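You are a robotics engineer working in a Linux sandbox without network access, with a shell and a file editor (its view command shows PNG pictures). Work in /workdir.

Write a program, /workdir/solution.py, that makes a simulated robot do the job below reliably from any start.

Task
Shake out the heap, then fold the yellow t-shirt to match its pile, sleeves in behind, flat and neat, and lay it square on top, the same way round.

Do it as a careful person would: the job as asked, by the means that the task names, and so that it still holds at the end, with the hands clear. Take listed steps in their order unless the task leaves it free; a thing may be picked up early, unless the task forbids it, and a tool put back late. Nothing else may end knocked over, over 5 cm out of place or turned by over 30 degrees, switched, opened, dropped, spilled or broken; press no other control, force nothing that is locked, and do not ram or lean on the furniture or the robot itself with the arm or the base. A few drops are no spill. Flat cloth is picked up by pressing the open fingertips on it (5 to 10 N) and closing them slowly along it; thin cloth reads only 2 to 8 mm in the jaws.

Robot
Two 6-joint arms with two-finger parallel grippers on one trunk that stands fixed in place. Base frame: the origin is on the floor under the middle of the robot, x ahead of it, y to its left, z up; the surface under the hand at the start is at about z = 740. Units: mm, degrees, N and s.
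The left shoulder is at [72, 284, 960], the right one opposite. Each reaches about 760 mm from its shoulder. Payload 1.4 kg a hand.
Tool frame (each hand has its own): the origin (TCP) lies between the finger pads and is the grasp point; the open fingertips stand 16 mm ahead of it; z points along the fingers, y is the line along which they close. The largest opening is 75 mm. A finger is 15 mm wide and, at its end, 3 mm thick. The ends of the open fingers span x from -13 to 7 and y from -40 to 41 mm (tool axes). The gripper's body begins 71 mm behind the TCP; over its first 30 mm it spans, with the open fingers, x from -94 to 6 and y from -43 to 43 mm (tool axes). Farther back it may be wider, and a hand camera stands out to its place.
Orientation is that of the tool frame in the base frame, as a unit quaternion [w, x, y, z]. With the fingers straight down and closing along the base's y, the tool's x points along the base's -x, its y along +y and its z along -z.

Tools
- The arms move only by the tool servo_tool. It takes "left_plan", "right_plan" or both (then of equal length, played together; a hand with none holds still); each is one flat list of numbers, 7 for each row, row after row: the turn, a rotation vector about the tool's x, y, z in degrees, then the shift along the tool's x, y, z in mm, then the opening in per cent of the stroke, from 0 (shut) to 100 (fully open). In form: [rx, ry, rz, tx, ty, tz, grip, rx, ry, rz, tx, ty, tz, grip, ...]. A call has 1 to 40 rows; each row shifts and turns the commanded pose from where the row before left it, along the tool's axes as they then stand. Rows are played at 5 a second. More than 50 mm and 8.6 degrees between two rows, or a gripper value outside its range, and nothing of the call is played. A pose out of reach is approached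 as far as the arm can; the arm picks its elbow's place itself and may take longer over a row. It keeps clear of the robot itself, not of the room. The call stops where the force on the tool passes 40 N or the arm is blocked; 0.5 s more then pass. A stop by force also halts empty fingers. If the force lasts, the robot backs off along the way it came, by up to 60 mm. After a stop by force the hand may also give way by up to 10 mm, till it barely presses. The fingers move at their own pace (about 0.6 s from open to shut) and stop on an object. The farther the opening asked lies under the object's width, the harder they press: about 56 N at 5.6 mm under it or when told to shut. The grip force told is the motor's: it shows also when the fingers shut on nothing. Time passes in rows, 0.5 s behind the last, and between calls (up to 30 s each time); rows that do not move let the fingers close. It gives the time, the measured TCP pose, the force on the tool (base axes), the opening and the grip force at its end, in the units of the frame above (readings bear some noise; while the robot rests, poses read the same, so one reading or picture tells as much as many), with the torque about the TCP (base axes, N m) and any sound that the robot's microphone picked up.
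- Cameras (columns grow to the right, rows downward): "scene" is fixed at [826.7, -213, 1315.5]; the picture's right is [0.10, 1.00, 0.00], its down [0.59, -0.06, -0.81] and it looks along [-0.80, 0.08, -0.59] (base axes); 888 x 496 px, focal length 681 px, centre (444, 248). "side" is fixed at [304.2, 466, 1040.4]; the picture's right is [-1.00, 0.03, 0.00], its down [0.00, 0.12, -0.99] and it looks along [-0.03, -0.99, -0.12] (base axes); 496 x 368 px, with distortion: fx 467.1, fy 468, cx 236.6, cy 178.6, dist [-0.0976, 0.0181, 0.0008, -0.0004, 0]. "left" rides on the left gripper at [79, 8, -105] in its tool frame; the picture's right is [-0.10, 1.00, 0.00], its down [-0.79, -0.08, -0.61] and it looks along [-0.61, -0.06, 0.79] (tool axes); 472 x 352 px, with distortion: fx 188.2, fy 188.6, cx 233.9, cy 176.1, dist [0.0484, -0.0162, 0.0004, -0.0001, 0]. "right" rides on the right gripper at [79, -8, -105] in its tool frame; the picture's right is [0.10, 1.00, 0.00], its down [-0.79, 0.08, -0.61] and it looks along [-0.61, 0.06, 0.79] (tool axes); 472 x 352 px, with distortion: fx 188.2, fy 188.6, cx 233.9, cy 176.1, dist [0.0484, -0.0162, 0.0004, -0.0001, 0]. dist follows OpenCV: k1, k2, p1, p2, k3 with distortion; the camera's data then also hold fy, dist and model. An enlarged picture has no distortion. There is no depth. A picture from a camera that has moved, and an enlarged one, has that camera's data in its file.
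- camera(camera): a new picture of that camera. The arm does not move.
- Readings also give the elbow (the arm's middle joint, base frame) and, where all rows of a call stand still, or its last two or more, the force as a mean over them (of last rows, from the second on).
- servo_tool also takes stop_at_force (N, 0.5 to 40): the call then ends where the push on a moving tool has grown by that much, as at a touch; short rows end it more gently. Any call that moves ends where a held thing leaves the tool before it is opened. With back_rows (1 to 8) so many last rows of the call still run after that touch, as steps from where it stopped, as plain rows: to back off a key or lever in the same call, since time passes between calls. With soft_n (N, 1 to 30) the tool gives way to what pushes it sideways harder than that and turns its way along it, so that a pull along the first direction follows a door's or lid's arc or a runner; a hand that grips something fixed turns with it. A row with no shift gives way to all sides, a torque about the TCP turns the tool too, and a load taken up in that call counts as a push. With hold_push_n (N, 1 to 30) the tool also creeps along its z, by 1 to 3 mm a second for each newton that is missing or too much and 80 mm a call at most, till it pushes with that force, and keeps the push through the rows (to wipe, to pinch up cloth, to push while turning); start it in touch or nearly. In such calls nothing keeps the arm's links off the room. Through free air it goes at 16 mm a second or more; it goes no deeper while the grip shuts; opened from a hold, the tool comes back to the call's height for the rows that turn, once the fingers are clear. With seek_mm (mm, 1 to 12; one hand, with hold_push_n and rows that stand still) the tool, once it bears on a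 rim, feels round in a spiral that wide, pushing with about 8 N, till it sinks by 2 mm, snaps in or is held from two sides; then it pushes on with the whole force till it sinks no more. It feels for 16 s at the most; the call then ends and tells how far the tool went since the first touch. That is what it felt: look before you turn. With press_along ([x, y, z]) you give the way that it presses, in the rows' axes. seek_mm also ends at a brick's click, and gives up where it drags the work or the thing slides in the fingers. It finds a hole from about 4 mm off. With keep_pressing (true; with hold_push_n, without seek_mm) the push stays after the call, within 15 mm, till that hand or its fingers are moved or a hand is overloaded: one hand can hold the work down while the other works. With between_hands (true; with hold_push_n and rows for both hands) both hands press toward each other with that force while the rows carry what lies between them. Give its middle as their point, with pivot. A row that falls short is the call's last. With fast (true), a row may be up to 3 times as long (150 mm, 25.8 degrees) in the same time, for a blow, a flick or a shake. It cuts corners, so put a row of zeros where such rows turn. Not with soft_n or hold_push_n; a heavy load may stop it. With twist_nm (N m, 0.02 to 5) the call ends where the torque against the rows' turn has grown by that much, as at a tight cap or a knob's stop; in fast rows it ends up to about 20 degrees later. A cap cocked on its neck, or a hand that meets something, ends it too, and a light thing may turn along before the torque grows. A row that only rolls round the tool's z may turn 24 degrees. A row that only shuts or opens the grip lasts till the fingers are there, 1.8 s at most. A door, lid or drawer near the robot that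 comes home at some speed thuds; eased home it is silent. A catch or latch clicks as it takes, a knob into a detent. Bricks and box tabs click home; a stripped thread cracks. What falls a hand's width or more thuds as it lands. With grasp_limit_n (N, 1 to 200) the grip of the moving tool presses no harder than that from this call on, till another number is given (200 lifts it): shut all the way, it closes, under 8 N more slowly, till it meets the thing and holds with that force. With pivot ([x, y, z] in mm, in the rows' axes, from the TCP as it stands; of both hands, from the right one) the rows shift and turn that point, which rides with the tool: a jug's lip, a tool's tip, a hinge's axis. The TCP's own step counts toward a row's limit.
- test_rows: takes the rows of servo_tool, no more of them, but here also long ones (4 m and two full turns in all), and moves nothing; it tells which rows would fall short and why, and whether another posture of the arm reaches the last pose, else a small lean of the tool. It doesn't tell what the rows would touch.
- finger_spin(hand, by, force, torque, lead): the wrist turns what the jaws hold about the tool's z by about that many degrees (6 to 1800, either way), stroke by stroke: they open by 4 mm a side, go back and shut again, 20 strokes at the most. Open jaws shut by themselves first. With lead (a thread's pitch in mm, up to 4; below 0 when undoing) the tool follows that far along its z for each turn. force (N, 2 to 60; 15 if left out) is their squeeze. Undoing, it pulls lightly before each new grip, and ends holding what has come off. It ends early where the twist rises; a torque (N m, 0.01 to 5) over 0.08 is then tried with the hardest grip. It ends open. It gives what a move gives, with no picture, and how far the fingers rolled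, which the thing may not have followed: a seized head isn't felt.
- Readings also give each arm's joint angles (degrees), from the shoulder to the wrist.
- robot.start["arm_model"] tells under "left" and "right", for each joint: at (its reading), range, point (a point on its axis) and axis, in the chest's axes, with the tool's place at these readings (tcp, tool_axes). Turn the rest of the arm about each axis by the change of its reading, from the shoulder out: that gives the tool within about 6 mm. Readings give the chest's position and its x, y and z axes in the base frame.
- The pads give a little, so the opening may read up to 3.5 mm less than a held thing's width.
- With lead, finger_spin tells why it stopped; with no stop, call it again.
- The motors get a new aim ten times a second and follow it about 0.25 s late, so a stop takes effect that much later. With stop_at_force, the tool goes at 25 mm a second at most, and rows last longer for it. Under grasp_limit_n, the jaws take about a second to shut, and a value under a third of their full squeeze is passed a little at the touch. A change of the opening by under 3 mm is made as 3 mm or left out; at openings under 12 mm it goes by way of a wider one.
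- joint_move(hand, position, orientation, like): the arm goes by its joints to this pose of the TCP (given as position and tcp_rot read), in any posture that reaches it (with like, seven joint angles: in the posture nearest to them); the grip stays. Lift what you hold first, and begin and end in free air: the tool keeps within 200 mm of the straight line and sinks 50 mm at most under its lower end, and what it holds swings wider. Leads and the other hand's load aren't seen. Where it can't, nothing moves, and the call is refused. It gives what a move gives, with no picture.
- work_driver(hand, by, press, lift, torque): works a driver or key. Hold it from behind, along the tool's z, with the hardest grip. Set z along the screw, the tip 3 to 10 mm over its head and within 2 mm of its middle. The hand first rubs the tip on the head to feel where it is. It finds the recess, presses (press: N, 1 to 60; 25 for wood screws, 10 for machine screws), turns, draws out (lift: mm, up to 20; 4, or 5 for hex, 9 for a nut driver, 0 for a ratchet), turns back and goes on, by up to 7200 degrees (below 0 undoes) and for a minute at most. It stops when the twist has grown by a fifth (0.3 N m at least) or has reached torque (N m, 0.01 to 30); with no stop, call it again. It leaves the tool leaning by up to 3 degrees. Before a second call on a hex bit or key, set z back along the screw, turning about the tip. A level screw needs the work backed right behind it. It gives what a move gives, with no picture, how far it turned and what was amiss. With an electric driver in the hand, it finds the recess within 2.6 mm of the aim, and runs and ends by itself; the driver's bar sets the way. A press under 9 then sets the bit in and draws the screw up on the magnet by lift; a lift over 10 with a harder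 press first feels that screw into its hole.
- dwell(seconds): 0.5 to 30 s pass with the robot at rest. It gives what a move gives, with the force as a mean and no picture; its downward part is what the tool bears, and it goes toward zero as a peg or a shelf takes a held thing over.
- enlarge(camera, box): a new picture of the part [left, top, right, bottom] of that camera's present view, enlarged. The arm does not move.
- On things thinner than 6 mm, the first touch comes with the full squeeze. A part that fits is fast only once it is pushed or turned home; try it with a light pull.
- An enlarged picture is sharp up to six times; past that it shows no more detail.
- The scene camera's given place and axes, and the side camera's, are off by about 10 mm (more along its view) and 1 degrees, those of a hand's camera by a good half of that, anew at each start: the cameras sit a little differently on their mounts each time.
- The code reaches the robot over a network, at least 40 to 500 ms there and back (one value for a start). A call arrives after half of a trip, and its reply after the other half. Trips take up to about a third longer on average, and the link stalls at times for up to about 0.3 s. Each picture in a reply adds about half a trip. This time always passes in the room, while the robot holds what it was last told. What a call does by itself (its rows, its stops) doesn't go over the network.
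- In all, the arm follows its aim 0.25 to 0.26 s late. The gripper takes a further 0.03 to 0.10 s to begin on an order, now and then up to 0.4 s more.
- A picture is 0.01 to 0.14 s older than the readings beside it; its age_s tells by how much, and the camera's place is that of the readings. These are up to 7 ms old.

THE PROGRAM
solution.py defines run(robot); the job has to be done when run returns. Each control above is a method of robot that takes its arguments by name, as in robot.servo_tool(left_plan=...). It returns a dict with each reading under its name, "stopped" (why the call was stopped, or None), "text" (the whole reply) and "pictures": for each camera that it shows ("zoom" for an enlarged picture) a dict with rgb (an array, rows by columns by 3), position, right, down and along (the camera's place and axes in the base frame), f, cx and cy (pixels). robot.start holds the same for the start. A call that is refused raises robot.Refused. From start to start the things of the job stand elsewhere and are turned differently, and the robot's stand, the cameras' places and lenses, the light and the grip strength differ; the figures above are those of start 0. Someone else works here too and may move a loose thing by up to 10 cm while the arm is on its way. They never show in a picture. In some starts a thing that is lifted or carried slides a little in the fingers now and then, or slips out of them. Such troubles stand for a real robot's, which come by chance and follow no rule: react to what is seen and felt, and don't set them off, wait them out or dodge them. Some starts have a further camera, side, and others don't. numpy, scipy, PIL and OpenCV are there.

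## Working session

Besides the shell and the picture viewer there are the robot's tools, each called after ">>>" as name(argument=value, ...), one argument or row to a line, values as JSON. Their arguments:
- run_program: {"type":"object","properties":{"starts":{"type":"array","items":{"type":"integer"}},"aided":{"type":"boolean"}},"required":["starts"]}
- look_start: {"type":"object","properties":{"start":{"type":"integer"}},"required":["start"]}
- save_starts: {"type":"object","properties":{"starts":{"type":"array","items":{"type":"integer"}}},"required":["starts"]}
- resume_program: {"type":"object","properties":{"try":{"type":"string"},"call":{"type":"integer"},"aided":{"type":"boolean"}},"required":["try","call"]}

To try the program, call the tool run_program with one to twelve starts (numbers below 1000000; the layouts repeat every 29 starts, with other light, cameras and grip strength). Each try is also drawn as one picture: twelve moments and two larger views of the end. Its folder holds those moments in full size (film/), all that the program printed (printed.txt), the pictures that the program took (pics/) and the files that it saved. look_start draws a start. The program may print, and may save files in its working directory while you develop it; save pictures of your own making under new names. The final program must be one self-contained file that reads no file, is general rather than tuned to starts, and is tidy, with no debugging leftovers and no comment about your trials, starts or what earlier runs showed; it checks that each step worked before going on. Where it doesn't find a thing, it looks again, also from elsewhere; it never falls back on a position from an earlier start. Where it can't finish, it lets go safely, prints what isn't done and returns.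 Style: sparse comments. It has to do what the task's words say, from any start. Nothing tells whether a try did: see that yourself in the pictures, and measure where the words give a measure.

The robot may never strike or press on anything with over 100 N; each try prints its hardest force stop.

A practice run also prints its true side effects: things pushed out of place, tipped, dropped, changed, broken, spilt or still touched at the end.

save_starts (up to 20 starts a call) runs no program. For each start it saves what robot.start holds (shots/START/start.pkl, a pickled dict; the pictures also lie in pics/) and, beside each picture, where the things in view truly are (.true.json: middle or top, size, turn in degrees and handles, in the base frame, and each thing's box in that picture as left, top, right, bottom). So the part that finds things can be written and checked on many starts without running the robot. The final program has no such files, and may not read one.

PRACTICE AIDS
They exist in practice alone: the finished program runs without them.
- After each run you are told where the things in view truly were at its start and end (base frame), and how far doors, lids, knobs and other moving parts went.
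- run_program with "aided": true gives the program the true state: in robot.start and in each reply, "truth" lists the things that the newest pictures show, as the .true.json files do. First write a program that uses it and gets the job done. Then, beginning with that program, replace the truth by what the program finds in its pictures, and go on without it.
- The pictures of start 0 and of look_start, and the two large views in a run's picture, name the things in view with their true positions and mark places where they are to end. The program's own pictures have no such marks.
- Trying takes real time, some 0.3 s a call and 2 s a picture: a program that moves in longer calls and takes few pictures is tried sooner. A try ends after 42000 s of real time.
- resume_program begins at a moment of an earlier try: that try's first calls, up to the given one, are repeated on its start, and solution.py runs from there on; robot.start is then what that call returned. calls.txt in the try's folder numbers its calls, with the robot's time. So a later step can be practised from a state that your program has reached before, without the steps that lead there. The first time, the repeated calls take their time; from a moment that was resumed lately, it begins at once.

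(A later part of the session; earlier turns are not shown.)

View /workdir/v/a.jpg

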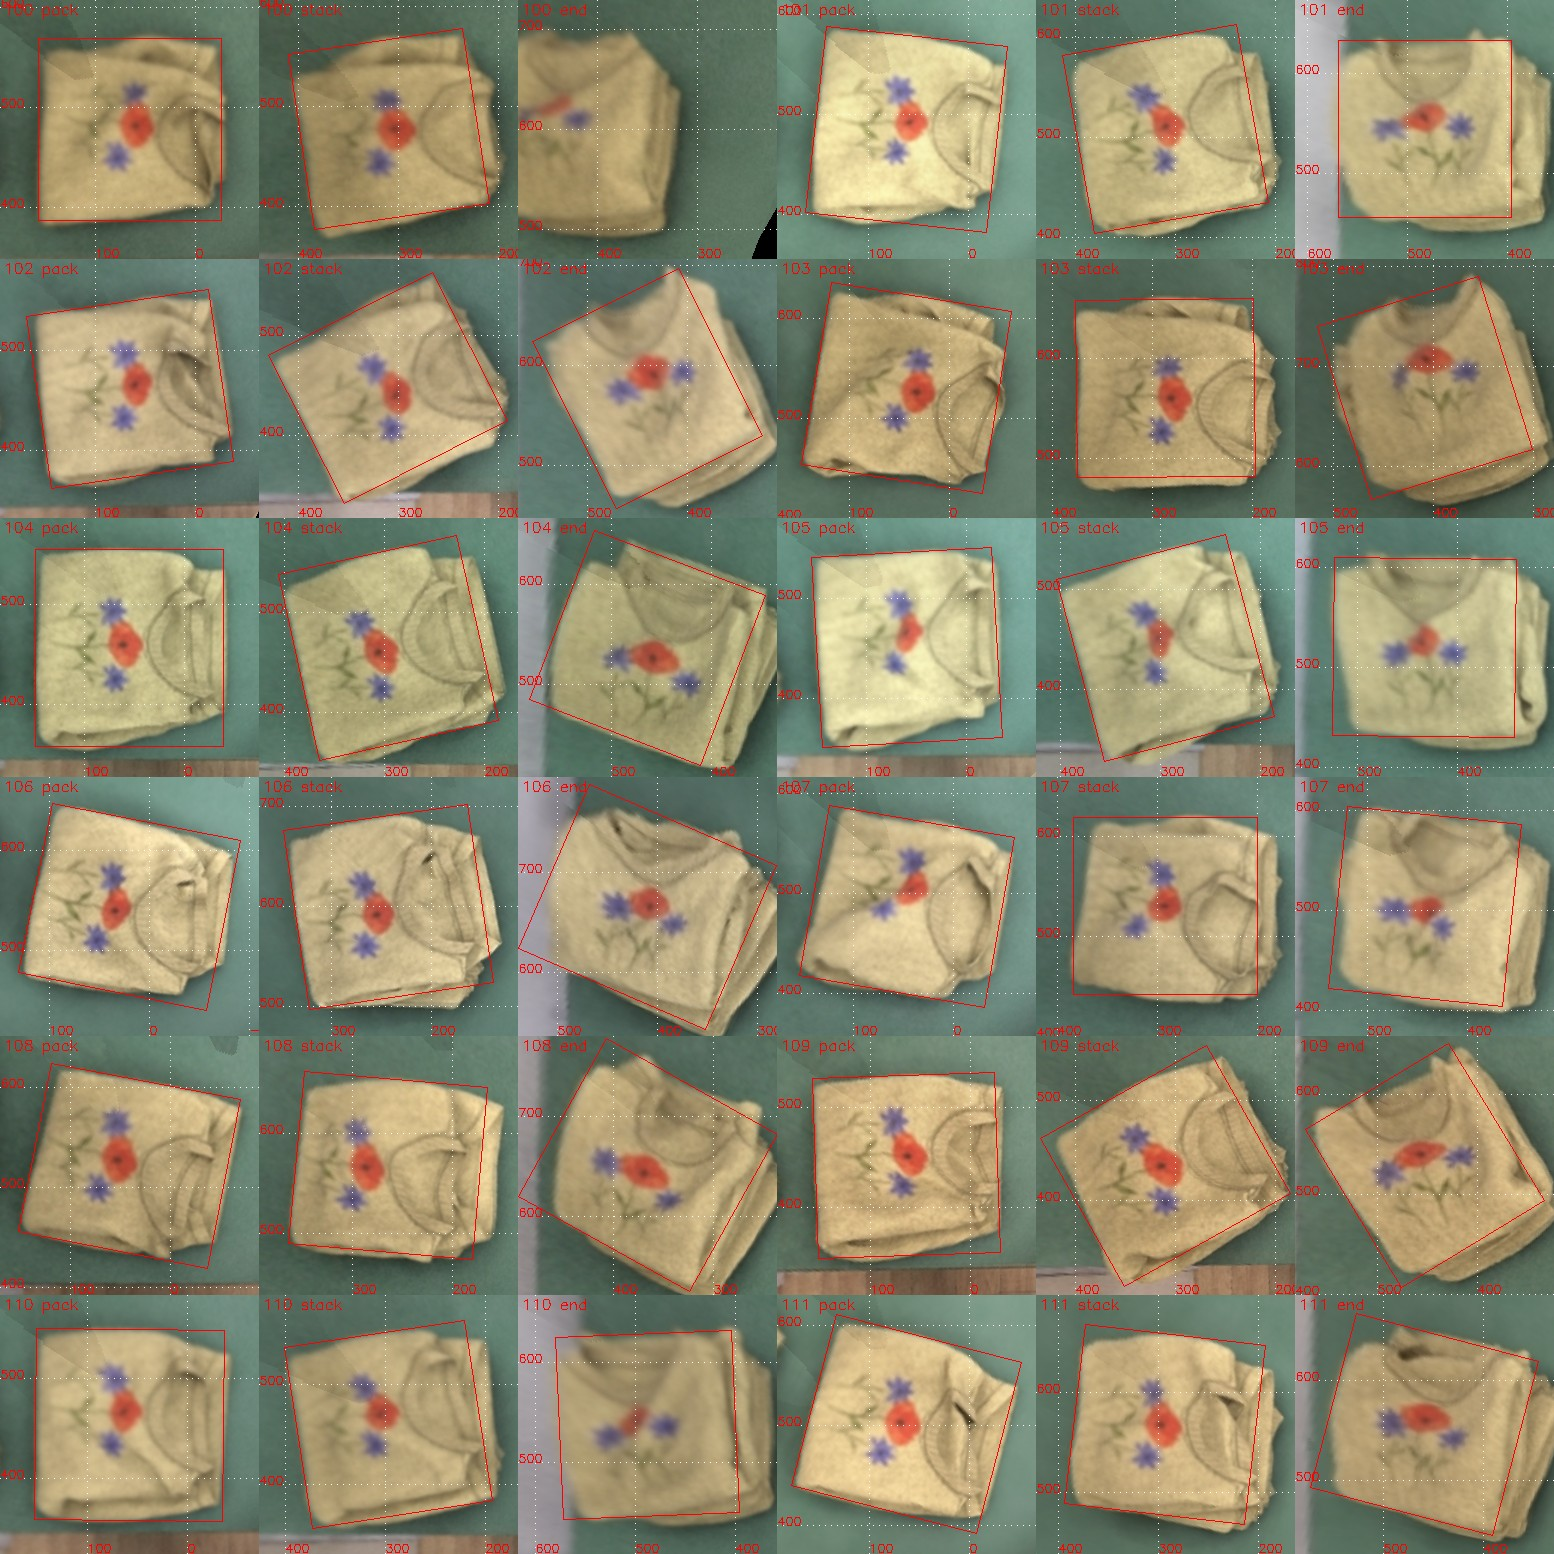

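```bash
cd /workdir/dev && cat p_hands.py
```

```text
# ---------------------------------------------------------------- handling cloth

def tool_axes(closing, tilt=(0.0, 0.0)):
    """Fingers down and closing along a heading, then tilted by a horizontal vector of degrees."""
    return turned(np.r_[-left_of(tilt), 0]) @ rot(UP, closing - 90) @ rot(Y, 180)


SPAN, FLIP = 425.0, 25.0
Grip = namedtuple("Grip", "xy normal scoop tolerance turn", defaults=(0, 30.0, 0.0))
Bite = namedtuple("Bite", "p R opening shift scoop")


class Hands(Rig):
    shift, level = {}, 40.0

    def level_poses(self, hand, p, closings):
        """Poses at p with both fingertips level, for each closing heading and tilt, and how awkward each one is."""
        closing, tilt = (a.ravel() for a in np.meshgrid(closings, np.arange(-64, 65, 4.0), indexing="ij"))
        R = rot(UP, closing - 90) @ rot(Y, 180 - tilt)
        p = p + np.outer(7.5 * np.abs(np.sin(np.radians(tilt))), UP)
        roll = inverse(hand, p, R)[0][5]
        good = reachable(hand, p, R, self.front) & (slack(hand, p - 20 * UP, R) > 3) & (slack(hand, p + 50 * UP, R) > 3) & (abs(roll) < 104)
        cost = (tilt / 35) ** 2 + (roll / 200) ** 2 + (np.maximum(BEAM + 70 - (p + R @ BULK[0])[:, 0], 0) / 30) ** 2
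        return p, R, closing, roll, np.where(good, cost, np.inf)

    def pinch_poses(self, hand, grip):
        """Level poses that close along the grip's normal or near it and leave room to turn."""
        xy = grip.xy + self.front[:2] * max(0, self.front[2] + 18 - grip.xy @ self.front[:2])
        p, R, closing, roll, cost = self.level_poses(hand, at(xy), heading(grip.normal) + np.arange(0, 360, 7.5))
        return p, R, cost + (wrap(closing - heading(grip.normal), 180) / grip.tolerance) ** 2 + (np.maximum(abs(roll - grip.turn) - 105, 0) / 30) ** 2

    def poses_like(self, hand, wanted, first, last):
        """Poses at last whose stance also reaches first, and how far each one is from the wanted axes."""
        stances = np.mgrid[-32:73:8, -48:49:8, -104:105:13].reshape(3, -1)
        before, R = (axes_of(hand, p, stances) for p in (first, last))
        parts = last + BULK @ np.swapaxes(R, 1, 2)
        grazing = (sample(grown(self.clutter, 35), parts[..., :2]) > 0) & (parts[..., 2] < TABLE + 120)
        good = reachable(hand, first, before, self.front) & reachable(hand, last, R, self.front) & ~grazing.any(1)
        return np.tile(last, (len(R), 1)), R, np.where(good, np.sum((before - wanted) ** 2 * [1, 3, 1], axis=(1, 2)), np.inf)

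    def choose_poses(self, options, wish=20):
        """Of each hand's poses, the least awkward ones that keep the arms off the beam and apart, if they can by as much as wished."""
        def rated(hand, cost, p, R):
            return cost + (max(0, 14 - beam_gap(skeleton(hand, p, R))) / 9) ** 2, skeleton(hand, p + 62 * UP, R), (p, R)

        ranked = [[rated(h, cost[k], p[k], R[k]) for k in np.argsort(cost)[:200] if np.isfinite(cost[k])] for h, (p, R, cost) in options.items()]
        best, least = None, np.inf
        for option in sorted(itertools.product(*ranked), key=lambda poses: sum(pose[0] for pose in poses)):
            costs, arms, poses = zip(*option)
            if sum(costs) >= least:
                break
            room = clearance(arms) if len(arms) > 1 else np.inf
            cost = sum(costs) + (max(0, wish - room) / 16) ** 2
            if room > 20 and cost < least:
                best, least = dict(zip(options, poses)), cost
        if best is None:
            raise OutOfReach("the cloth lies out of reach")
        return best

    def bite(self, p, R, normal, scoop, deeper):
        """How to close on the cloth. The inner fingertip stays and pins it; in a scoop the outer one starts on the table beyond its edge."""
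        way = R[:2, 1] * np.sign(R[:2, 1] @ normal + 1e-6)
        plain = Bite(p - np.r_[normal * deeper, 0], R, 26.0, -way * 11 * min(1.0, 2 * way @ normal), False)
        if not scoop:
            return plain
        rims = [min(54, to_rim(grown(self.mask, 4), p[:2], side * way)) for side in (1, -1)]
        if sum(rims) <= 60:
            return Bite(p + np.r_[way * (rims[0] - rims[1]) / 2 - normal * deeper, 0], R, sum(rims) + 10, np.zeros(2), True)
        way, rim = (way, rims[0]) if rims[0] <= rims[1] + 25 * way @ normal else (-way, rims[1])
        if rim > 33:
            return plain
        outer, inner = rim + 4 - deeper, scoop + deeper
        tilted = rot(np.r_[left_of(way), 0], min(8, 13.5 - inner / 2)) @ R
        return Bite(p + np.r_[way * (outer - inner) / 2, 3], tilted, outer + inner, -way * (outer + inner - 5) / 2, True)

    def approach(self, poses, grips, above):
        paths = {}
        for h, (p, stance) in poses.items():
            now, hover = self.target(h)[0], 90 if h == "right" else max(above, 55)
            lifted, over = (np.r_[now[:2], max(now[2], p[2] + hover)], None, None), (p + hover * UP, stance, grips[h])
            paths[h] = [lifted, over if h == "right" else lifted, over, (p + above * UP, None, None)]
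        self.go(speed=75, turn=16, **paths)

    def aim(self, hand, p, height):
        """The command that brings the hovering hand over p, by its own camera and its tracking error."""
        self.shift[hand], agreement = misplacement(self.view(hand), self.mask, self.pile.mask, p[:2], height)
        self.note("aim", hand, uv(self.shift[hand]), agreement, self.lag(hand))
        if agreement < 0.6:
            raise Failed("the cloth is not where it was seen")
        return p + np.r_[self.shift[hand] - self.lag(hand)[:2], 0]

    def depth(self, hand, p, extra):
        """How far below a surface the hand is commanded so as to press on it: the arm is softer the farther it reaches."""
        return np.interp(np.linalg.norm((p - BASE[hand])[:2]), [220, 350, 700], [4, 9 + extra, 24 + extra])

    def pressing(self, hand, p, depth):
        """The command that presses at p; a stretched arm would slide outward."""
        out = (p - BASE[hand])[:2]
        return p - np.r_[unit(out) * min(19, depth * np.interp(np.linalg.norm(out), [420, 560, 700], [0.1, 0.5, 0.62])), depth]

    def press(self, points, extra=0.0):
        """Sets the fingertips down until the soft arm gives way, and tells how deep each hand is then commanded."""
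        depth = {h: self.depth(h, p, extra) for h, p in points.items()}
        paths = {h: [(p + 8 * UP, None, None), (self.pressing(h, p, depth[h]), None, None, 3)] for h, p in points.items()}
        for _ in range(4):
            self.go(speed=18, **paths)
            short = [h for h in points if self.lag(h)[2] < min(11, self.depth(h, points[h], 0) + 3) and self.force(h)[2] < 12]
            if not short:
                break
            depth.update({h: 1.2 * depth[h] + 4 for h in short})
            paths = {h: [(self.pressing(h, p, depth[h]), None, None, 2)] for h, p in points.items()}
        return depth

    def pinch(self, **grips):
        """Takes the cloth at its edge and tells which mapped points the hands hold. A hand that misses bites deeper."""
        chosen, empty = self.choose_poses({h: self.pinch_poses(h, grip) for h, grip in grips.items()}, 40), list(grips)
        for deeper in (0, 7, 12):
            self.close_on({h: self.bite(*chosen[h], unit(grips[h].normal), grips[h].scoop * (deeper < 10), deeper) for h in empty})
            if not deeper:
                untouched = dict(self.shift)
            empty = [h for h in grips if self.opening(h) < 1.5]
            if not empty:
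                held, self.shift = {h: self.position(h)[:2] - self.shift[h] for h in grips}, untouched
                return held
        raise Failed("the fingers did not catch the cloth")

    def close_on(self, bites):
        width = {h: b.opening / 0.75 for h, b in bites.items()}
        meet = {h: np.r_[b.shift, 0] for h, b in bites.items()}
        camera = min((b.R @ BULK[0])[2] for b in bites.values())
        self.approach({h: (b.p, stance_of(h, b.p, b.R)) for h, b in bites.items()}, width, np.clip(85 - camera, 34, 70))
        points = {h: self.aim(h, b.p, 8 if b.scoop else 3) for h, b in bites.items()}
        depth = self.press(points, 3)
        self.note("pressed", *points)
        lead = {h: b.scoop * abs(left_of((b.p - BASE[h])[:2]) @ unit(b.shift) / 600) ** 2 for h, b in bites.items()}
        steps = ((0.35, 0.6, 0), (0.7, 1, 2), (1, 0.8, 0), (1, 0.3, 3))
        self.go(**{h: [(self.pressing(h, p + meet[h] * (k + ahead * lead[h]), depth[h] + sink), None, width[h] * max(0, 1 - 1.2 * k))
                       for k, ahead, sink in steps] for h, p in points.items()})
        self.note("closed", *points)
        self.go(**{h: [(p + meet[h] + 12 * UP, None, 0)] for h, p in points.items()})
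        self.note("pinched", *points)

    def holding(self, *hands):
        return all(self.opening(h) > 0.6 for h in hands)

    def tilted(self, hand, p, tilt, turn=0.0):
        """The stance at p that keeps the present closing heading, turned, and tilts the fingers."""
        return stance_of(hand, p, tool_axes(self.closing(hand) + turn, tilt))

    def let_go(self, width=36, **away):
        """Opens a little and draws the fingers off, each hand its given way, and up."""
        steps = ((2, 0, 0.6), (6, 0, 1), (22, 3, 1), (32, 20, 1), (34, 70, 1))
        self.go(**{h: [(self.target(h)[0] + np.r_[way * a, b], None, width * c) for a, b, c in steps] for h, way in away.items()})

    def closing(self, hand):
        R = axes_of(hand, *self.target(hand))
        upright = turned(np.degrees(np.arccos(-R[2, 2])) * unit(np.cross(R[:, 2], -UP))) @ R
        return heading(upright[:2, 1])

    def upright(self, hand, p, closing, most=20):
        """A stance with the fingers down; the left hand leans away from the right arm when it comes near."""
        stance = stance_of(hand, p, tool_axes(closing))
        if hand == "right":
            return stance
        return 30, np.interp(p[:2] @ self.along, [-40, 100], [-25, 0]), np.clip(stance[2], -30, most)

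    def pair(self, points, turn):
        """Poses for both hands close together, leaning apart as far as they must."""
        inward = unit((points["left"] - points["right"])[:2])
        for lean in range(0, 40, 4):
            stances = {"left": np.add(self.upright("left", points["left"], self.closing("left") + turn, 100), (lean, 0, 0)),
                       "right": self.tilted("right", points["right"], inward * lean, turn)}
            poses = {h: within_reach(h, points[h], stances[h], self.front) for h in BASE}
            if clearance([skeleton(h, p, axes_of(h, p, stance)) for h, (p, stance) in poses.items()]) > 16:
                break
        return {h: (*pose, None) for h, pose in poses.items()}

    def take_line(self):
        """Notes how far apart the hands hold the cloth and how they stand to the line between them."""
        line = (self.position("right") - self.position("left"))[:2]
        self.apart = np.linalg.norm(line)
        self.twist = {h: self.closing(h) - heading(line) for h in BASE}

    def line(self, middle, height, across):
        """Both hands holding the cloth along across, which points from the left hand to the right."""
        points = {h: at(middle + side * across * self.apart / 2, height) for h, side in zip(BASE, (-1, 1))}
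        return {h: (p, self.upright(h, p, heading(across) + self.twist[h]), None) for h, p in points.items()}

    def both(self, rows):
        return {h: [row[h] for row in rows] for h in BASE}

    def stretch(self, middle, height, across, step):
        """Draws the hands apart until the cloth holds them back."""
        while self.apart < SPAN:
            self.apart = min(self.apart + step, SPAN)
            self.go(**self.both([self.line(middle, height, across)]))
            span = np.linalg.norm(self.position("left") - self.position("right"))
            self.note("stretch", self.apart, span)
            if np.linalg.norm(self.target("left")[0] - self.target("right")[0]) > span + 16 or not self.holding(*BASE):
                self.apart = span + 2
                break

    def clear_left(self):
        p = self.target("left")[0]
        self.go(speed=90, turn=18, left=[(0.5 * (p + PARKED["left"]) + 30 * UP, (25, 0, 0), None), (PARKED["left"], (10, 0, 0), 100)])

    def turn_over(self, outward, goal, arch, floor=13):
        """Carries the edge in the right hand over to goal in an arch, turning the hand as the cloth turns."""
        start = self.position("right")[:2]
        turn = np.clip(-2 * wrap(self.closing("right") - heading(outward), 180), -60, 60)
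        height = arch * np.linalg.norm(goal - start) / 2
        points = [at(start + (goal - start) * (1 - np.cos(a)) / 2, floor + max(0, height - floor + 3) * np.sin(a)) for a in np.radians([40, 70, 100, 130, 160, 180])]
        self.go(speed=35, turn=14, right=[(p, self.tilted("right", p, outward * 40 * k, turn * k), None) for p, k in zip(points, (0.1, 0.3, 0.55, 0.8, 1, 1))])
        self.note("folded", "right")
        self.let_go(right=-outward)

    def turn_over_with_both(self, down, pull, goals):
        """Lifts the edge in both hands, draws the cloth back by pull, and carries the edge over to the goals."""
        flip = rot(np.r_[left_of(down), 0], FLIP)
        ends = self.choose_poses({h: self.poses_like(h, flip @ axes_of(h, *self.target(h)), at(goals[h], 20), at(goals[h] + 62 * down, 40)) for h in BASE})
        paths = {}
        for h, (end, R) in ends.items():
            start, stance = self.position(h)[:2] + pull, self.target(h)[1]
            way, change = goals[h] - start, stance_of(h, end, R) - stance
            paths[h] = [(at(start + 16 * down - back, 62), None, None) for back in (pull, 0)]
            for a in np.radians([65, 95, 125, 150, 168, 180]):
                share = (1 - np.cos(a)) / 2
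                paths[h].append((at(start + way * share, 20 + (0.37 * way @ down - 20) * np.sin(a)), stance + change * share, None))
        self.go(speed=32, **paths)
        self.note("halved", *BASE)
        self.let_go(26, left=1.8 * down, right=1.8 * down)
        self.clear_left()

    def slide(self, start, goal, closing, turn, height=4.0, extra=3.0):
        """Presses the open fingertips on cloth and slides it over the table, turning it."""
        closings = np.arange(0, 360, 5.0)
        steps = [self.level_poses("right", at(start + (goal - start) * k, height), closings + turn * k) for k in np.linspace(0, 1, 7)]
        costs = np.array([cost.reshape(len(closings), -1) for *_, cost in steps])
        rolls = np.take_along_axis(np.array([step[3] for step in steps]).reshape(costs.shape), costs.argmin(2)[..., None], 2)[..., 0]
        totals = costs.min(2).sum(0) + (wrap(closings - closing, 180) / 15) ** 2 + np.where(np.abs(np.diff(rolls, axis=0)).max(0) > 90, np.inf, 0)
        if np.isinf(totals.min()):
            raise OutOfReach("the cloth cannot be slid that far")
        picks = totals.argmin() * costs.shape[2] + costs[:, totals.argmin()].argmin(1)
        poses = [(p[k], stance_of("right", p[k], R[k])) for (p, R, *_), k in zip(steps, picks)]
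        self.approach({"right": poses[0]}, {"right": 100}, 30)
        lag = self.lag("right") * [1, 1, 0]
        depth = self.press({"right": poses[0][0] - lag}, extra)["right"]
        self.note("pressed", "right")
        depths = depth * np.array([self.depth("right", p, extra) for p, _ in poses]) / self.depth("right", poses[0][0], extra)
        self.go(speed=22, turn=8, right=[(self.pressing("right", p, d), stance, None) for (p, stance), d in zip(poses[1:], depths[1:])])
        self.go(right=[(self.target("right")[0] + np.r_[goal - self.position("right")[:2], 0], None, None)])
        self.note("slid", "right")
        self.go(right=[(at(goal, height + 15), None, None), (at(goal, height + 90), None, None)])

    def rise(self, *hands):
        low = [h for h in hands if self.target(h)[0][2] < TABLE + 110]
        if low:
            self.go(**{h: [(at(self.target(h)[0], 150), None, None)] for h in low})

    def draw(self, start, goal):
        """Draws the pile by the flat of a finger, set short of its middle to keep the hand's body off it, and feels its height."""
        out = start - BASE["right"][:2]
        p, way = at(start - unit(out) * np.clip(np.linalg.norm(out) - 705, 32, 50), self.level), np.r_[goal - start, 0]
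        self.rise("right")
        self.go(right=[(p + 80 * UP, (58, 0, 90), 0), (p + 20 * UP, None, None)])
        self.press({"right": p}, 18)
        self.note("on pile", "right")
        end = self.position("right") + way + 6 * UP
        self.go(speed=16, right=[(self.target("right")[0] + way, None, None)])
        self.go(speed=16, right=[(self.target("right")[0] + (end - self.position("right")) * [1, 1, 0], None, None)])
        self.note("drawn", "right")
        self.go(right=[(end + 12 * UP, None, None), (end + 110 * UP, (30, 0, 45), 100)])
        self.level = end[2] - TABLE

    def shunt(self, points, most):
        """Pushes with the shut fingertips through points with the way they face, leaning sideways by most degrees, and backs off."""
        roll = np.copysign(90, np.mean([wrap(heading(facing) - radial("right", xy)) for xy, facing in points]))

        def pose(xy, facing, short, height):
            reach = np.linalg.norm(xy - BASE["right"][:2])
            side = np.interp(reach, [520, 680], [26, 3]) * np.sin(np.radians(heading(facing) - radial("right", xy)))
            return at(xy - short * facing, height), (np.interp(reach, [450, 700], [32, 58]), np.clip(side, -most, most), roll), 0

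        self.reached = 0
        self.rise("right")
        self.go(right=[pose(*points[0], 50, 130), pose(*points[0], 42, 36)])
        self.go(speed=16, right=[pose(*points[0], 38, 14), pose(*points[0], 26, 9)])
        self.note("behind", "right")
        lag = self.lag("right")
        points = [(xy - lag[:2], facing) for xy, facing in points]
        with suppress(Stopped):
            self.go(speed=14, turn=5, guard=14, right=[pose(*point, 0, 8 - 0.8 * lag[2]) for point in points])
        self.note("pushed", "right")
        self.reached = np.argmin([np.linalg.norm(xy - self.position("right")[:2]) for xy, _ in points])
        self.go(right=[pose(self.target("right")[0][:2], points[self.reached][1], *back) for back in ((30, 12), (60, 60), (80, 150))])

    def survey(self, xy, near=-190, far=170):
        """Views from above of the table around xy."""
        head, radius = radial("right", xy), np.linalg.norm(xy - BASE["right"][:2])
        radii = np.clip(np.linspace(radius + near + 30, radius + far - 110, 3 if far - near > 300 else 2), 220, 500)
        self.rise("right")
        return [self.look("right", polar("right", head, r, 1000), (0, 0, 0)) for r in radii]

    def inspect(self, xy):
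        """Two views of a small thing, from its left and from its right."""
        distance = np.linalg.norm(xy - BASE["right"][:2])
        radius, spread = np.interp(distance, [270, 460, 790], [190, 370, 540]), np.degrees(58 / distance)
        self.rise("right")
        return [self.look("right", polar("right", radial("right", xy) + side * spread, radius, 1000), (0, 0, 0)) for side in (-1, 1)]

    def note(self, *what):
        pass
```

```bash
cd /workdir/dev && sed -n 150,296p p_see.py; cat e63.py; cat mk.py; cat homes.py
```

```text
    rim = outline(mask)[::3]
    fill = sample(cv2.filter2D(mask.astype(np.float32), -1, disc(65) / disc(65).sum()), rim) + np.linspace(0, 1e-3, len(rim))
    tips = np.nonzero((fill <= np.where(cdist(rim, rim) < 90, fill, 1).min(1)) & (fill < 0.39))[0]
    for a, b in itertools.permutations(tips, 2):
        arc = (a + np.arange((b - a) % len(rim) + 1)) % len(rim)
        length, outward = np.linalg.norm(rim[a] - rim[b]), left_of(unit(rim[a] - rim[b]))
        hull = cv2.convexHull(np.float32([*rim[arc], *(rim[arc] - 500 * outward)]))
        notch = max(cv2.pointPolygonTest(hull, tuple(p), True) for p in rim[arc])
        crease = length > 320 and ((rim[arc] - rim[a]) @ outward).max() < 30
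        blunt, passed = np.maximum(fill[[a, b]] - 0.31, 0).sum(), np.maximum(0.35 - fill[np.intersect1d(arc[1:-1], tips)], 0).sum()
        if length > 150:
            yield min(notch / 16, 2.5) + 2 * crease + 35 * (blunt + passed) + 3 * max(0, -outward @ lowest) ** 2, rim[[a, b]]


def distances(mask):
    """Signed distance to the mask's edge, positive outside."""
    inner, outer = (cv2.distanceTransform(m.astype(np.uint8), cv2.DIST_L2, 5) for m in (mask, ~mask))
    return CELL * np.where(mask, 0.5 - inner, outer - 0.5)


# Half the outline of a flat t-shirt: across from its middle, and down from beside the neck.
HALF = np.array([(0, 15), (30, 12), (48, 0), (125, 38), (230, 100), (176, 168), (145, 152), (145, 390), (0, 390)], float)
EDGES = ("neck", "neck", "shoulder", "sleeve", "sleeve", "sleeve", "side", "hem")
HEM = HALF[7]
TRACE = [(name, sign, p * [sign, 1]) for sign in (1, -1) for name, a, b in zip(EDGES, HALF, HALF[1:])
         for p in np.linspace(a, b, int(np.linalg.norm(b - a) / 12) + 1, endpoint=False)]
PART, SIDE, POINTS = (np.array(column) for column in zip(*TRACE))


class Shape:
    """A flat t-shirt's place on the table."""

    def __init__(self, neck, down):
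        self.neck, self.down, self.across = np.asarray(neck, float), unit(down), left_of(unit(down))

    def place(self, points):
        return self.neck + np.asarray(points, float) @ [self.across, self.down]

    def local(self, points):
        return (points - self.neck) @ np.transpose([self.across, self.down])

    def misfit(self, points):
        return np.minimum(np.abs(self.off[points]), 20).sum() / max(1, points.sum())

    def area(self):
        return inside(self.place(np.vstack([HALF, HALF[::-1] * [-1, 1]])))


def fit_shirt(mask, axis):
    """The flat t-shirt, lying roughly along that heading, whose outline follows the mask best."""
    field, middle = distances(mask), np.array([0.0, 190.0])
    weight = np.where(PART == "sleeve", 0.5, 1.0)
    centres = GRID[mask].mean(0) + np.mgrid[-72:73:12, -72:73:12].reshape(2, -1).T

    def cost(centres, angle, limit):
        shape = Shape((0, 0), toward(angle))
        off = np.abs(sample(field, centres[:, None] + shape.place(POINTS - middle)))
        return np.minimum(off, limit) @ weight / weight.sum()

    angles = axis + np.r_[-36:37:6, 144:217:6]
    coarse = np.array([cost(centres, angle, 30) for angle in angles])
    starts = np.argsort(coarse.min(1))[:6]
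    best = min((minimize(lambda x: cost(x[None, :2], x[2], 20)[0], x, method="Nelder-Mead",
                         options=dict(initial_simplex=x + np.vstack([np.zeros(3), np.diag([6, 6, 3])]), xatol=0.3, fatol=0.02))
                for x in (np.r_[centres[coarse[k].argmin()], angles[k]] for k in starts)), key=lambda r: r.fun)
    shape = Shape(best.x[:2] - toward(best.x[2]) * middle[1], toward(best.x[2]))
    shape.off, shape.share = sample(field, shape.place(POINTS)), mask.sum() / shape.area().sum()
    shape.error = shape.misfit(SIDE != 0) + 30 * (mask & ~shape.area()).sum() / mask.sum()
    return shape


def refit(shape, mask, sides):
    """The shape followed by its neck, its hem and the sides that still lie open."""
    field, points = distances(mask), POINTS[(abs(POINTS[:, 0]) < 66) | np.isin(SIDE, sides)]
    weight = np.where(points[:, 1] < 20, 4, 1)
    moved = lambda x: Shape(shape.neck + x[:2], toward(heading(shape.down) + x[2]))
    best = minimize(lambda x: np.minimum(np.abs(sample(field, moved(x).place(points))), 20) @ weight / weight.sum(), np.zeros(3), method="Nelder-Mead",
                    options=dict(initial_simplex=np.vstack([np.zeros(3), np.diag([8, 8, 3])]), xatol=0.3, fatol=0.02))
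    return moved(best.x)


def front_edge(surface):
    """The table's edge that faces the robot, as a unit normal into the table and its distance."""
    rim = outline(surface)
    best = 0
    for angle in np.arange(-80, 80, 0.5):
        into = toward(angle)
        facing = rim[(sample(surface, rim + 25 * into) > 0.5) & (sample(surface, rim - 25 * into) < 0.5)]
        counts = np.convolve(np.histogram(facing @ into, np.arange(150, 600, 2))[0], np.ones(4), "same")
        if counts.max() > best:
            best, points = counts.max(), facing[np.abs(facing @ into - 150 - 2 * counts.argmax()) < 6]
    normal = np.linalg.svd(points - points.mean(0), full_matrices=False)[2][1]
    normal *= np.sign(normal @ points[0])
    return np.r_[normal, np.mean(points @ normal)]


class Box:
    """A folded shirt's outline: its middle, the way its collar points, its width and its length."""

    def __init__(self, mask, collar):
        rim = outline(mask)
        angle = cv2.minAreaRect(rim.astype(np.float32))[2]
        self.collar = toward(heading(collar) + wrap(angle - heading(collar), 90))
        self.across = left_of(self.collar)
        low, high = np.percentile(rim @ np.transpose([self.across, self.collar]), [6, 94], axis=0)
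        self.middle = (low + high) / 2 @ [self.across, self.collar]
        self.size = high - low
        self.fill = mask.sum() * CELL ** 2 / np.prod(self.size)

    def place(self, across, along):
        return self.middle + across * self.across + along * self.collar

    def moved(self, middle, turn):
        box = copy.copy(self)
        box.middle, box.collar = middle, toward(heading(self.collar) + turn)
        box.across = left_of(box.collar)
        return box

    def turn_to(self, other):
        return wrap(heading(other.collar) - heading(self.collar))

    def between(self, other, k):
        return self.moved(self.middle + k * (other.middle - self.middle), k * self.turn_to(other))


def nearest(masks, xy):
    if not masks:
        raise Failed("no yellow cloth is to be seen")
    return min(masks, key=lambda m: np.linalg.norm(GRID[m].mean(0) - xy))


def measure(views, near, height, collar, other):
    """The outline of a flat stack of cloth: what covers both the table and the plane of its top, less the other cloth if they touch."""
    low, top = TopView(views, 0.2 * height), TopView(views, 0.8 * height)
    for cloth in (low.cloth & top.cloth, low.cloth & top.cloth & ~grown(other, 6)):
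        mask = nearest(pieces(grown(grown(cloth, -8), 8), 12000), near)
        if mask.sum() * CELL ** 2 < 50000:
            break
    red, blue = (GRID[layer & mask] for layer in (top.red, top.blue))
    if collar is None:
        if min(len(red), len(blue)) < 20:
            raise Failed("the print on the pile is not to be seen")
        collar = left_of(np.linalg.svd(blue - blue.mean(0), full_matrices=False)[2][0])
        collar *= np.sign(collar @ (red.mean(0) - blue.mean(0)))
    box = Box(mask, collar)
    box.mask, box.red, box.hidden = mask, red, GRID[grown(mask, 8) & (top.quality == 0)]
    return box


def run(robot):
    g, _ = begin(robot)
    g.work()
    say("END", g.robot.t, "home", uv(g.home.middle), "pile", uv(g.pile.middle), g.home.turn_to(g.pile), g.home.size, g.pile.size)
import sys,base64
# mk.py experiment.py [checkpoint.pkl]
parts=[open('/workdir/dev/'+f).read() for f in ('p_geo.py','p_rig.py','p_see.py','p_hands.py','p_job.py','dv.py')]
res='RESUME = None\n' if len(sys.argv)<3 or sys.argv[2]=='-' else 'RESUME = "%s"\n'%base64.b64encode(open(sys.argv[2],'rb').read()).decode()
extra=''.join(a+'\n' for a in sys.argv[3:])
open('/workdir/solution.py','w').write(''.join(parts)+'\n'+res+extra+open('/workdir/dev/'+sys.argv[1]).read())
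compile(open('/workdir/solution.py').read(),'s','exec')
import glob,re,sys,numpy as np
R=[]
for g in sys.argv[1:]:
  for r in sorted(glob.glob('/workdir/runs/'+g)):
    L=open(r+'/log.txt').read().split('\n')
    P=lambda l:np.array([[int(x) for x in m] for m in re.findall(r'\((-?\d+), (-?\d+), (-?\d+)\)',l)])
    F=[P(l) for l in L if l.startswith('== find')]
    e=[l for l in L if l.startswith('END')]
    if not e or len(F[0])<2 or len(F[-1])<2: continue
    m=re.search(r'home \[(.*?)\] pile \[(.*?)\] (\S+)',e[0]); h,p=[np.array(m.group(k).split(),float) for k in (1,2)]
    d=F[-1]-F[0]
    k=[i for i,l in enumerate(L) if 'held at [' in l]
    R.append((max(np.linalg.norm(d[:,:2],axis=1)),r[14:],'true',d.ravel(),'meas',p-h,round(np.linalg.norm(p-h)),-round(float(m.group(3))),'draws',sum(l.startswith('drawn') for l in L[k[-1]:]) if k else '-','pushes',sum(l.startswith('pushed') for l in L[k[-1]:]) if k else '-'))
for r in sorted(R,key=lambda r:-r[0]): print(round(r[0]),*r[1:])
```

```bash
cd /workdir/dev && python3 homes.py '067_*' '076_*' '077_*' '080_*' | head -30; for r in 077_start77 077_start79 080_start60 067_start48 067_start50; do echo == $r; awk '/held at \[/{buf=""} {buf=buf"\n"$0} END{print buf}' ../runs/$r/log.txt | grep -E '^(push |== find|END|box|drawn|pushed|check)' | cut -c1-150; done
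```

```text
93 067_start50 true [93 -6 -3 84 -7  0] meas [91. -3.] 91 6 draws 0 pushes 4
41 080_start85 true [26 32 17 21 31 14] meas [32. 28.] 43 18 draws 0 pushes 2
38 077_start51 true [31  5 68 38 -1 71] meas [31.  3.] 31 -10 draws 0 pushes 4
34 077_start56 true [17 29 12 14 29 10] meas [23. 25.] 34 17 draws 0 pushes 2
34 067_start48 true [33  6 20 26  9 18] meas [39. 11.] 41 25 draws 0 pushes 4
32 080_start70 true [-19  25   2 -20  25   0] meas [-10.  26.] 28 1 draws 0 pushes 3
32 077_start79 true [22 23 14 23 22 14] meas [31. 24.] 39 15 draws 0 pushes 2
30 077_start52 true [-11  28  18 -12  27  16] meas [-5. 31.] 31 22 draws 0 pushes 2
28 077_start58 true [ -7  27   9 -10  24   9] meas [ 9. 32.] 33 6 draws 1 pushes 2
26 077_start59 true [ 2 24 -4 -1 26 -7] meas [11. 19.] 22 -1 draws 0 pushes 2
25 080_start68 true [21 13 11 18 12 10] meas [33. 16.] 37 17 draws 0 pushes 2
24 080_start60 true [  2 -24  21 -14   5  24] meas [ 5. 11.] 12 28 draws 1 pushes 2
22 077_start77 true [  8 -21 -13  -3 -21 -10] meas [ 25. -22.] 33 -8 draws 1 pushes 6
22 080_start61 true [-10  20  19 -12  19  17] meas [ 6. 23.] 24 19 draws 0 pushes 2
21 076_start30 true [-10 -14 -17 -16 -14 -14] meas [-8. -4.] 9 -5 draws 0 pushes 3
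21 067_start45 true [-3 17 27 -5 20 25] meas [ 3. 17.] 17 28 draws 0 pushes 2
20 076_start43 true [ -7  19   0 -12  16  -3] meas [-2. 14.] 14 1 draws 0 pushes 2
20 077_start78 true [-17   9  -8 -18   9  -9] meas [-10.   4.] 11 -8 draws 0 pushes 1
20 080_start64 true [  8  17 -12   5  19 -14] meas [ 6. 14.] 15 -7 draws 0 pushes 2
19 080_start63 true [-3 19  0 -7 17 -1] meas [ 5. 14.] 15 -3 draws 0 pushes 2
18 080_start62 true [ -9   5   1 -15  10  -2] meas [-7.  3.] 8 0 draws 0 pushes 2
18 076_start49 true [ -9  12   7 -12  13   4] meas [-14.  12.] 18 2 draws - pushes -
17 076_start40 true [ 14  10 -10   6  11 -10] meas [ 9. 10.] 13 -8 draws 0 pushes 2
17 080_start66 true [ 3 11 -6 -2 17 -7] meas [5. 4.] 6 -6 draws 0 pushes 2
15 067_start38 true [  4 -12   4   3 -15   3] meas [15.  4.] 16 7 draws 0 pushes 3
14 067_start37 true [  5   0 -18 -10 -10  -5] meas [ 15. -13.] 20 -6 draws 0 pushes 2
14 077_start74 true [  4 -13  -1   4   5  -1] meas [7. 2.] 7 4 draws 0 pushes 3
13 077_start54 true [10 -9  2  6 -2 -3] meas [ 8. -6.] 10 3 draws - pushes -
13 076_start47 true [-3 11 -8 -6 12 -9] meas [ 4. 19.] 19 -3 draws 0 pushes 3
12 067_start32 true [ -9  -1  -8 -12  -2  -9] meas [-6. -2.] 6 -5 draws 0 pushes 1
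== 077_start77
== find #309 t=402 real 2659 top 819.0 open 0.3 (305, 523, 165) (313, 530, 168)
pushed   #312 t=413.8 r uv [271. 596. 743.] err [-5. -4. -0.] F [-2. -1.  1.] open 0.0 st [ 44.   4. -90.]
== find #317 t=419 real 2782 top 819.0 open 0.31 (374, 581, 126) (383, 566, 131)
pushed   #320 t=426.6 r uv [315. 615. 743.] err [-0. -0.  2.] F [-2. -1.  1.] open 0.0 st [48.  5. 90.]
== find #325 t=432 real 2856 top 819.0 open 0.3 (413, 600, 103) (414, 588, 108)
pushed   #328 t=439.5 r uv [364. 640. 744.] err [-3.  2.  3.] F [-1. -1.  1.] open 0.0 st [54.  3. 90.]
== find #333 t=445 real 2924 top 819.0 open 0.3 (453, 607, 86) (451, 598, 91)
pushed   #336 t=452.0 r uv [406. 528. 747.] err [-0. -3.  2.] F [-0. -2. -0.] open 0.0 st [ 52.  -7. -90.]
== find #341 t=457 real 2976 top 819.0 open 0.3 (460, 627, 76) (461, 619, 81)
pushed   #344 t=464.3 r uv [447. 541. 747.] err [ 2. -3.  4.] F [ 0. -1. -0.] open 0.0 st [ 56.  -2. -90.]
== find #349 t=470 real 3022 top 819.0 open 0.3 (466, 650, 77) (466, 641, 82)
pushed   #352 t=476.8 r uv [443. 564. 745.] err [ 2. -4.  3.] F [-2. -2.  2.] open 0.0 st [ 57.  -2. -90.]
== find #357 t=482 real 3065 top 819.0 open 0.3 (470, 671, 76) (472, 663, 81)
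drawn    #361 t=489.0 r uv [326. 654. 791.] err [12.  0. 16.] F [ 1. -0.  2.] open 0.0 st [58.  0. 90.]
== find #366 t=494 real 3195 top 818.0 open 0.31 (385, 676, 60) (380, 668, 65)
END 499.7 home [377. 685.] pile [402. 663.] 8.130104064941435 [163. 191.] [210. 211.]
== 077_start79
== find #325 t=452 real 2752 top 820.0 open 0.27 (293, 581, 183) (300, 585, 185)
pushed   #328 t=465.6 r uv [261. 669. 742.] err [-3. -2. -1.] F [-2. -0.  2.] open 0.0 st [ 48.   4. -90.]
== find #333 t=471 real 2904 top 819.0 open 0.28 (359, 666, 114) (365, 658, 116)
pushed   #337 t=479.9 r uv [327. 564. 742.] err [ 0. -1. -0.] F [ 0. -0.  0.] open 0.0 st [ 46. -15. -90.]
== find #342 t=485 real 2953 top 819.0 open 0.28 (360, 682, 106) (365, 675, 108)
END 491.8 home [333. 652.] pile [364. 676.] -15.116512298583984 [162. 193.] [186. 187.]
== 080_start60
== find #386 t=512 real 3129 top 822.0 open 0.24 (314, 625, 188) (286, 620, 194)
pushed   #389 t=523.0 r uv [266. 687. 747.] err [-2.  0.  4.] F [-1.  0.  0.] open 0.0 st [49. 12. 90.]
== find #394 t=528 real 3206 top 821.0 open 0.24 (375, 591, 162) (346, 604, 168)
pushed   #397 t=539.0 r uv [282. 631. 741.] err [-1. -4.  0.] F [-0. -2. -0.] open 0.0 st [ 47.   2. -90.]
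== find #402 t=544 real 3271 top 820.0 open 0.24 (407, 623, 116) (395, 645, 122)
drawn    #406 t=550.4 r uv [329. 579. 789.] err [ 4.  7. 14.] F [2. 2. 1.] open 0.0 st [58. -0. 90.]
== find #411 t=555 real 3315 top 821.0 open 0.25 (378, 597, 116) (367, 619, 122)
END 565.8 home [365. 606.] pile [370. 617.] -28.474202156066895 [159. 194.] [192. 226.]
== 067_start48
== find #325 t=414 real 2420 top 817.0 open 0.28 (301, 542, 158) (307, 543, 158)
pushed   #328 t=425.1 r uv [267. 605. 744.] err [-1. -3.  1.] F [-2.  0.  1.] open 0.0 st [ 44.   5. -90.]
== find #333 t=430 real 2495 top 817.0 open 0.28 (373, 576, 117) (375, 567, 117)
pushed   #336 t=437.7 r uv [309. 621. 747.] err [ 0. -1.  5.] F [-2. -2.  0.] open 0.0 st [48.  6. 90.]
== find #341 t=443 real 2531 top 817.0 open 0.28 (404, 583, 99) (404, 576, 99)
pushed   #344 t=450.3 r uv [377. 506. 743.] err [ 1. -4. -0.] F [-1. -0. -0.] open 0.0 st [ 48. -13. -90.]
== find #349 t=456 real 2562 top 817.0 open 0.28 (406, 614, 91) (407, 609, 91)
pushed   #352 t=464.9 r uv [401. 595. 747.] err [ 3. -5.  6.] F [-1. -2.  1.] open 0.0 st [ 54.  -4. -90.]
== find #357 t=470 real 2613 top 817.0 open 0.27 (410, 703, 93) (409, 698, 93)
END 476.0 home [377. 687.] pile [416. 698.] -25.06201171875 [163. 192.] [182. 202.]
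== 067_start50
== find #356 t=488 real 2779 top 819.0 open 0.27 (318, 516, 158) (327, 520, 159)
pushed   #359 t=499.8 r uv [271. 589. 745.] err [-2.  1. -1.] F [-0.  0.  0.] open 0.0 st [ 43.   5. -90.]
== find #364 t=505 real 2845 top 819.0 open 0.27 (383, 559, 119) (387, 544, 125)
pushed   #367 t=514.0 r uv [316. 610. 745.] err [-0.  1.  1.] F [-2. -0.  1.] open 0.0 st [48.  6. 90.]
== find #372 t=519 real 2874 top 819.0 open 0.27 (424, 569, 95) (420, 559, 100)
pushed   #375 t=527.3 r uv [369. 487. 742.] err [ 10. -11.  -3.] F [-1. -3.  2.] open 0.0 st [ 46. -15. -90.]
== find #380 t=533 real 2900 top 819.0 open 0.27 (429, 591, 83) (424, 584, 88)
pushed   #383 t=541.0 r uv [419. 544. 746.] err [ 3. -2.  2.] F [-2. -1.  2.] open 0.0 st [ 53.  -6. -90.]
== find #388 t=546 real 2926 top 819.0 open 0.27 (431, 653, 89) (426, 646, 94)
END 557.6 home [329. 653.] pile [420. 650.] -6.389781951904297 [160. 190.] [179. 198.]
```

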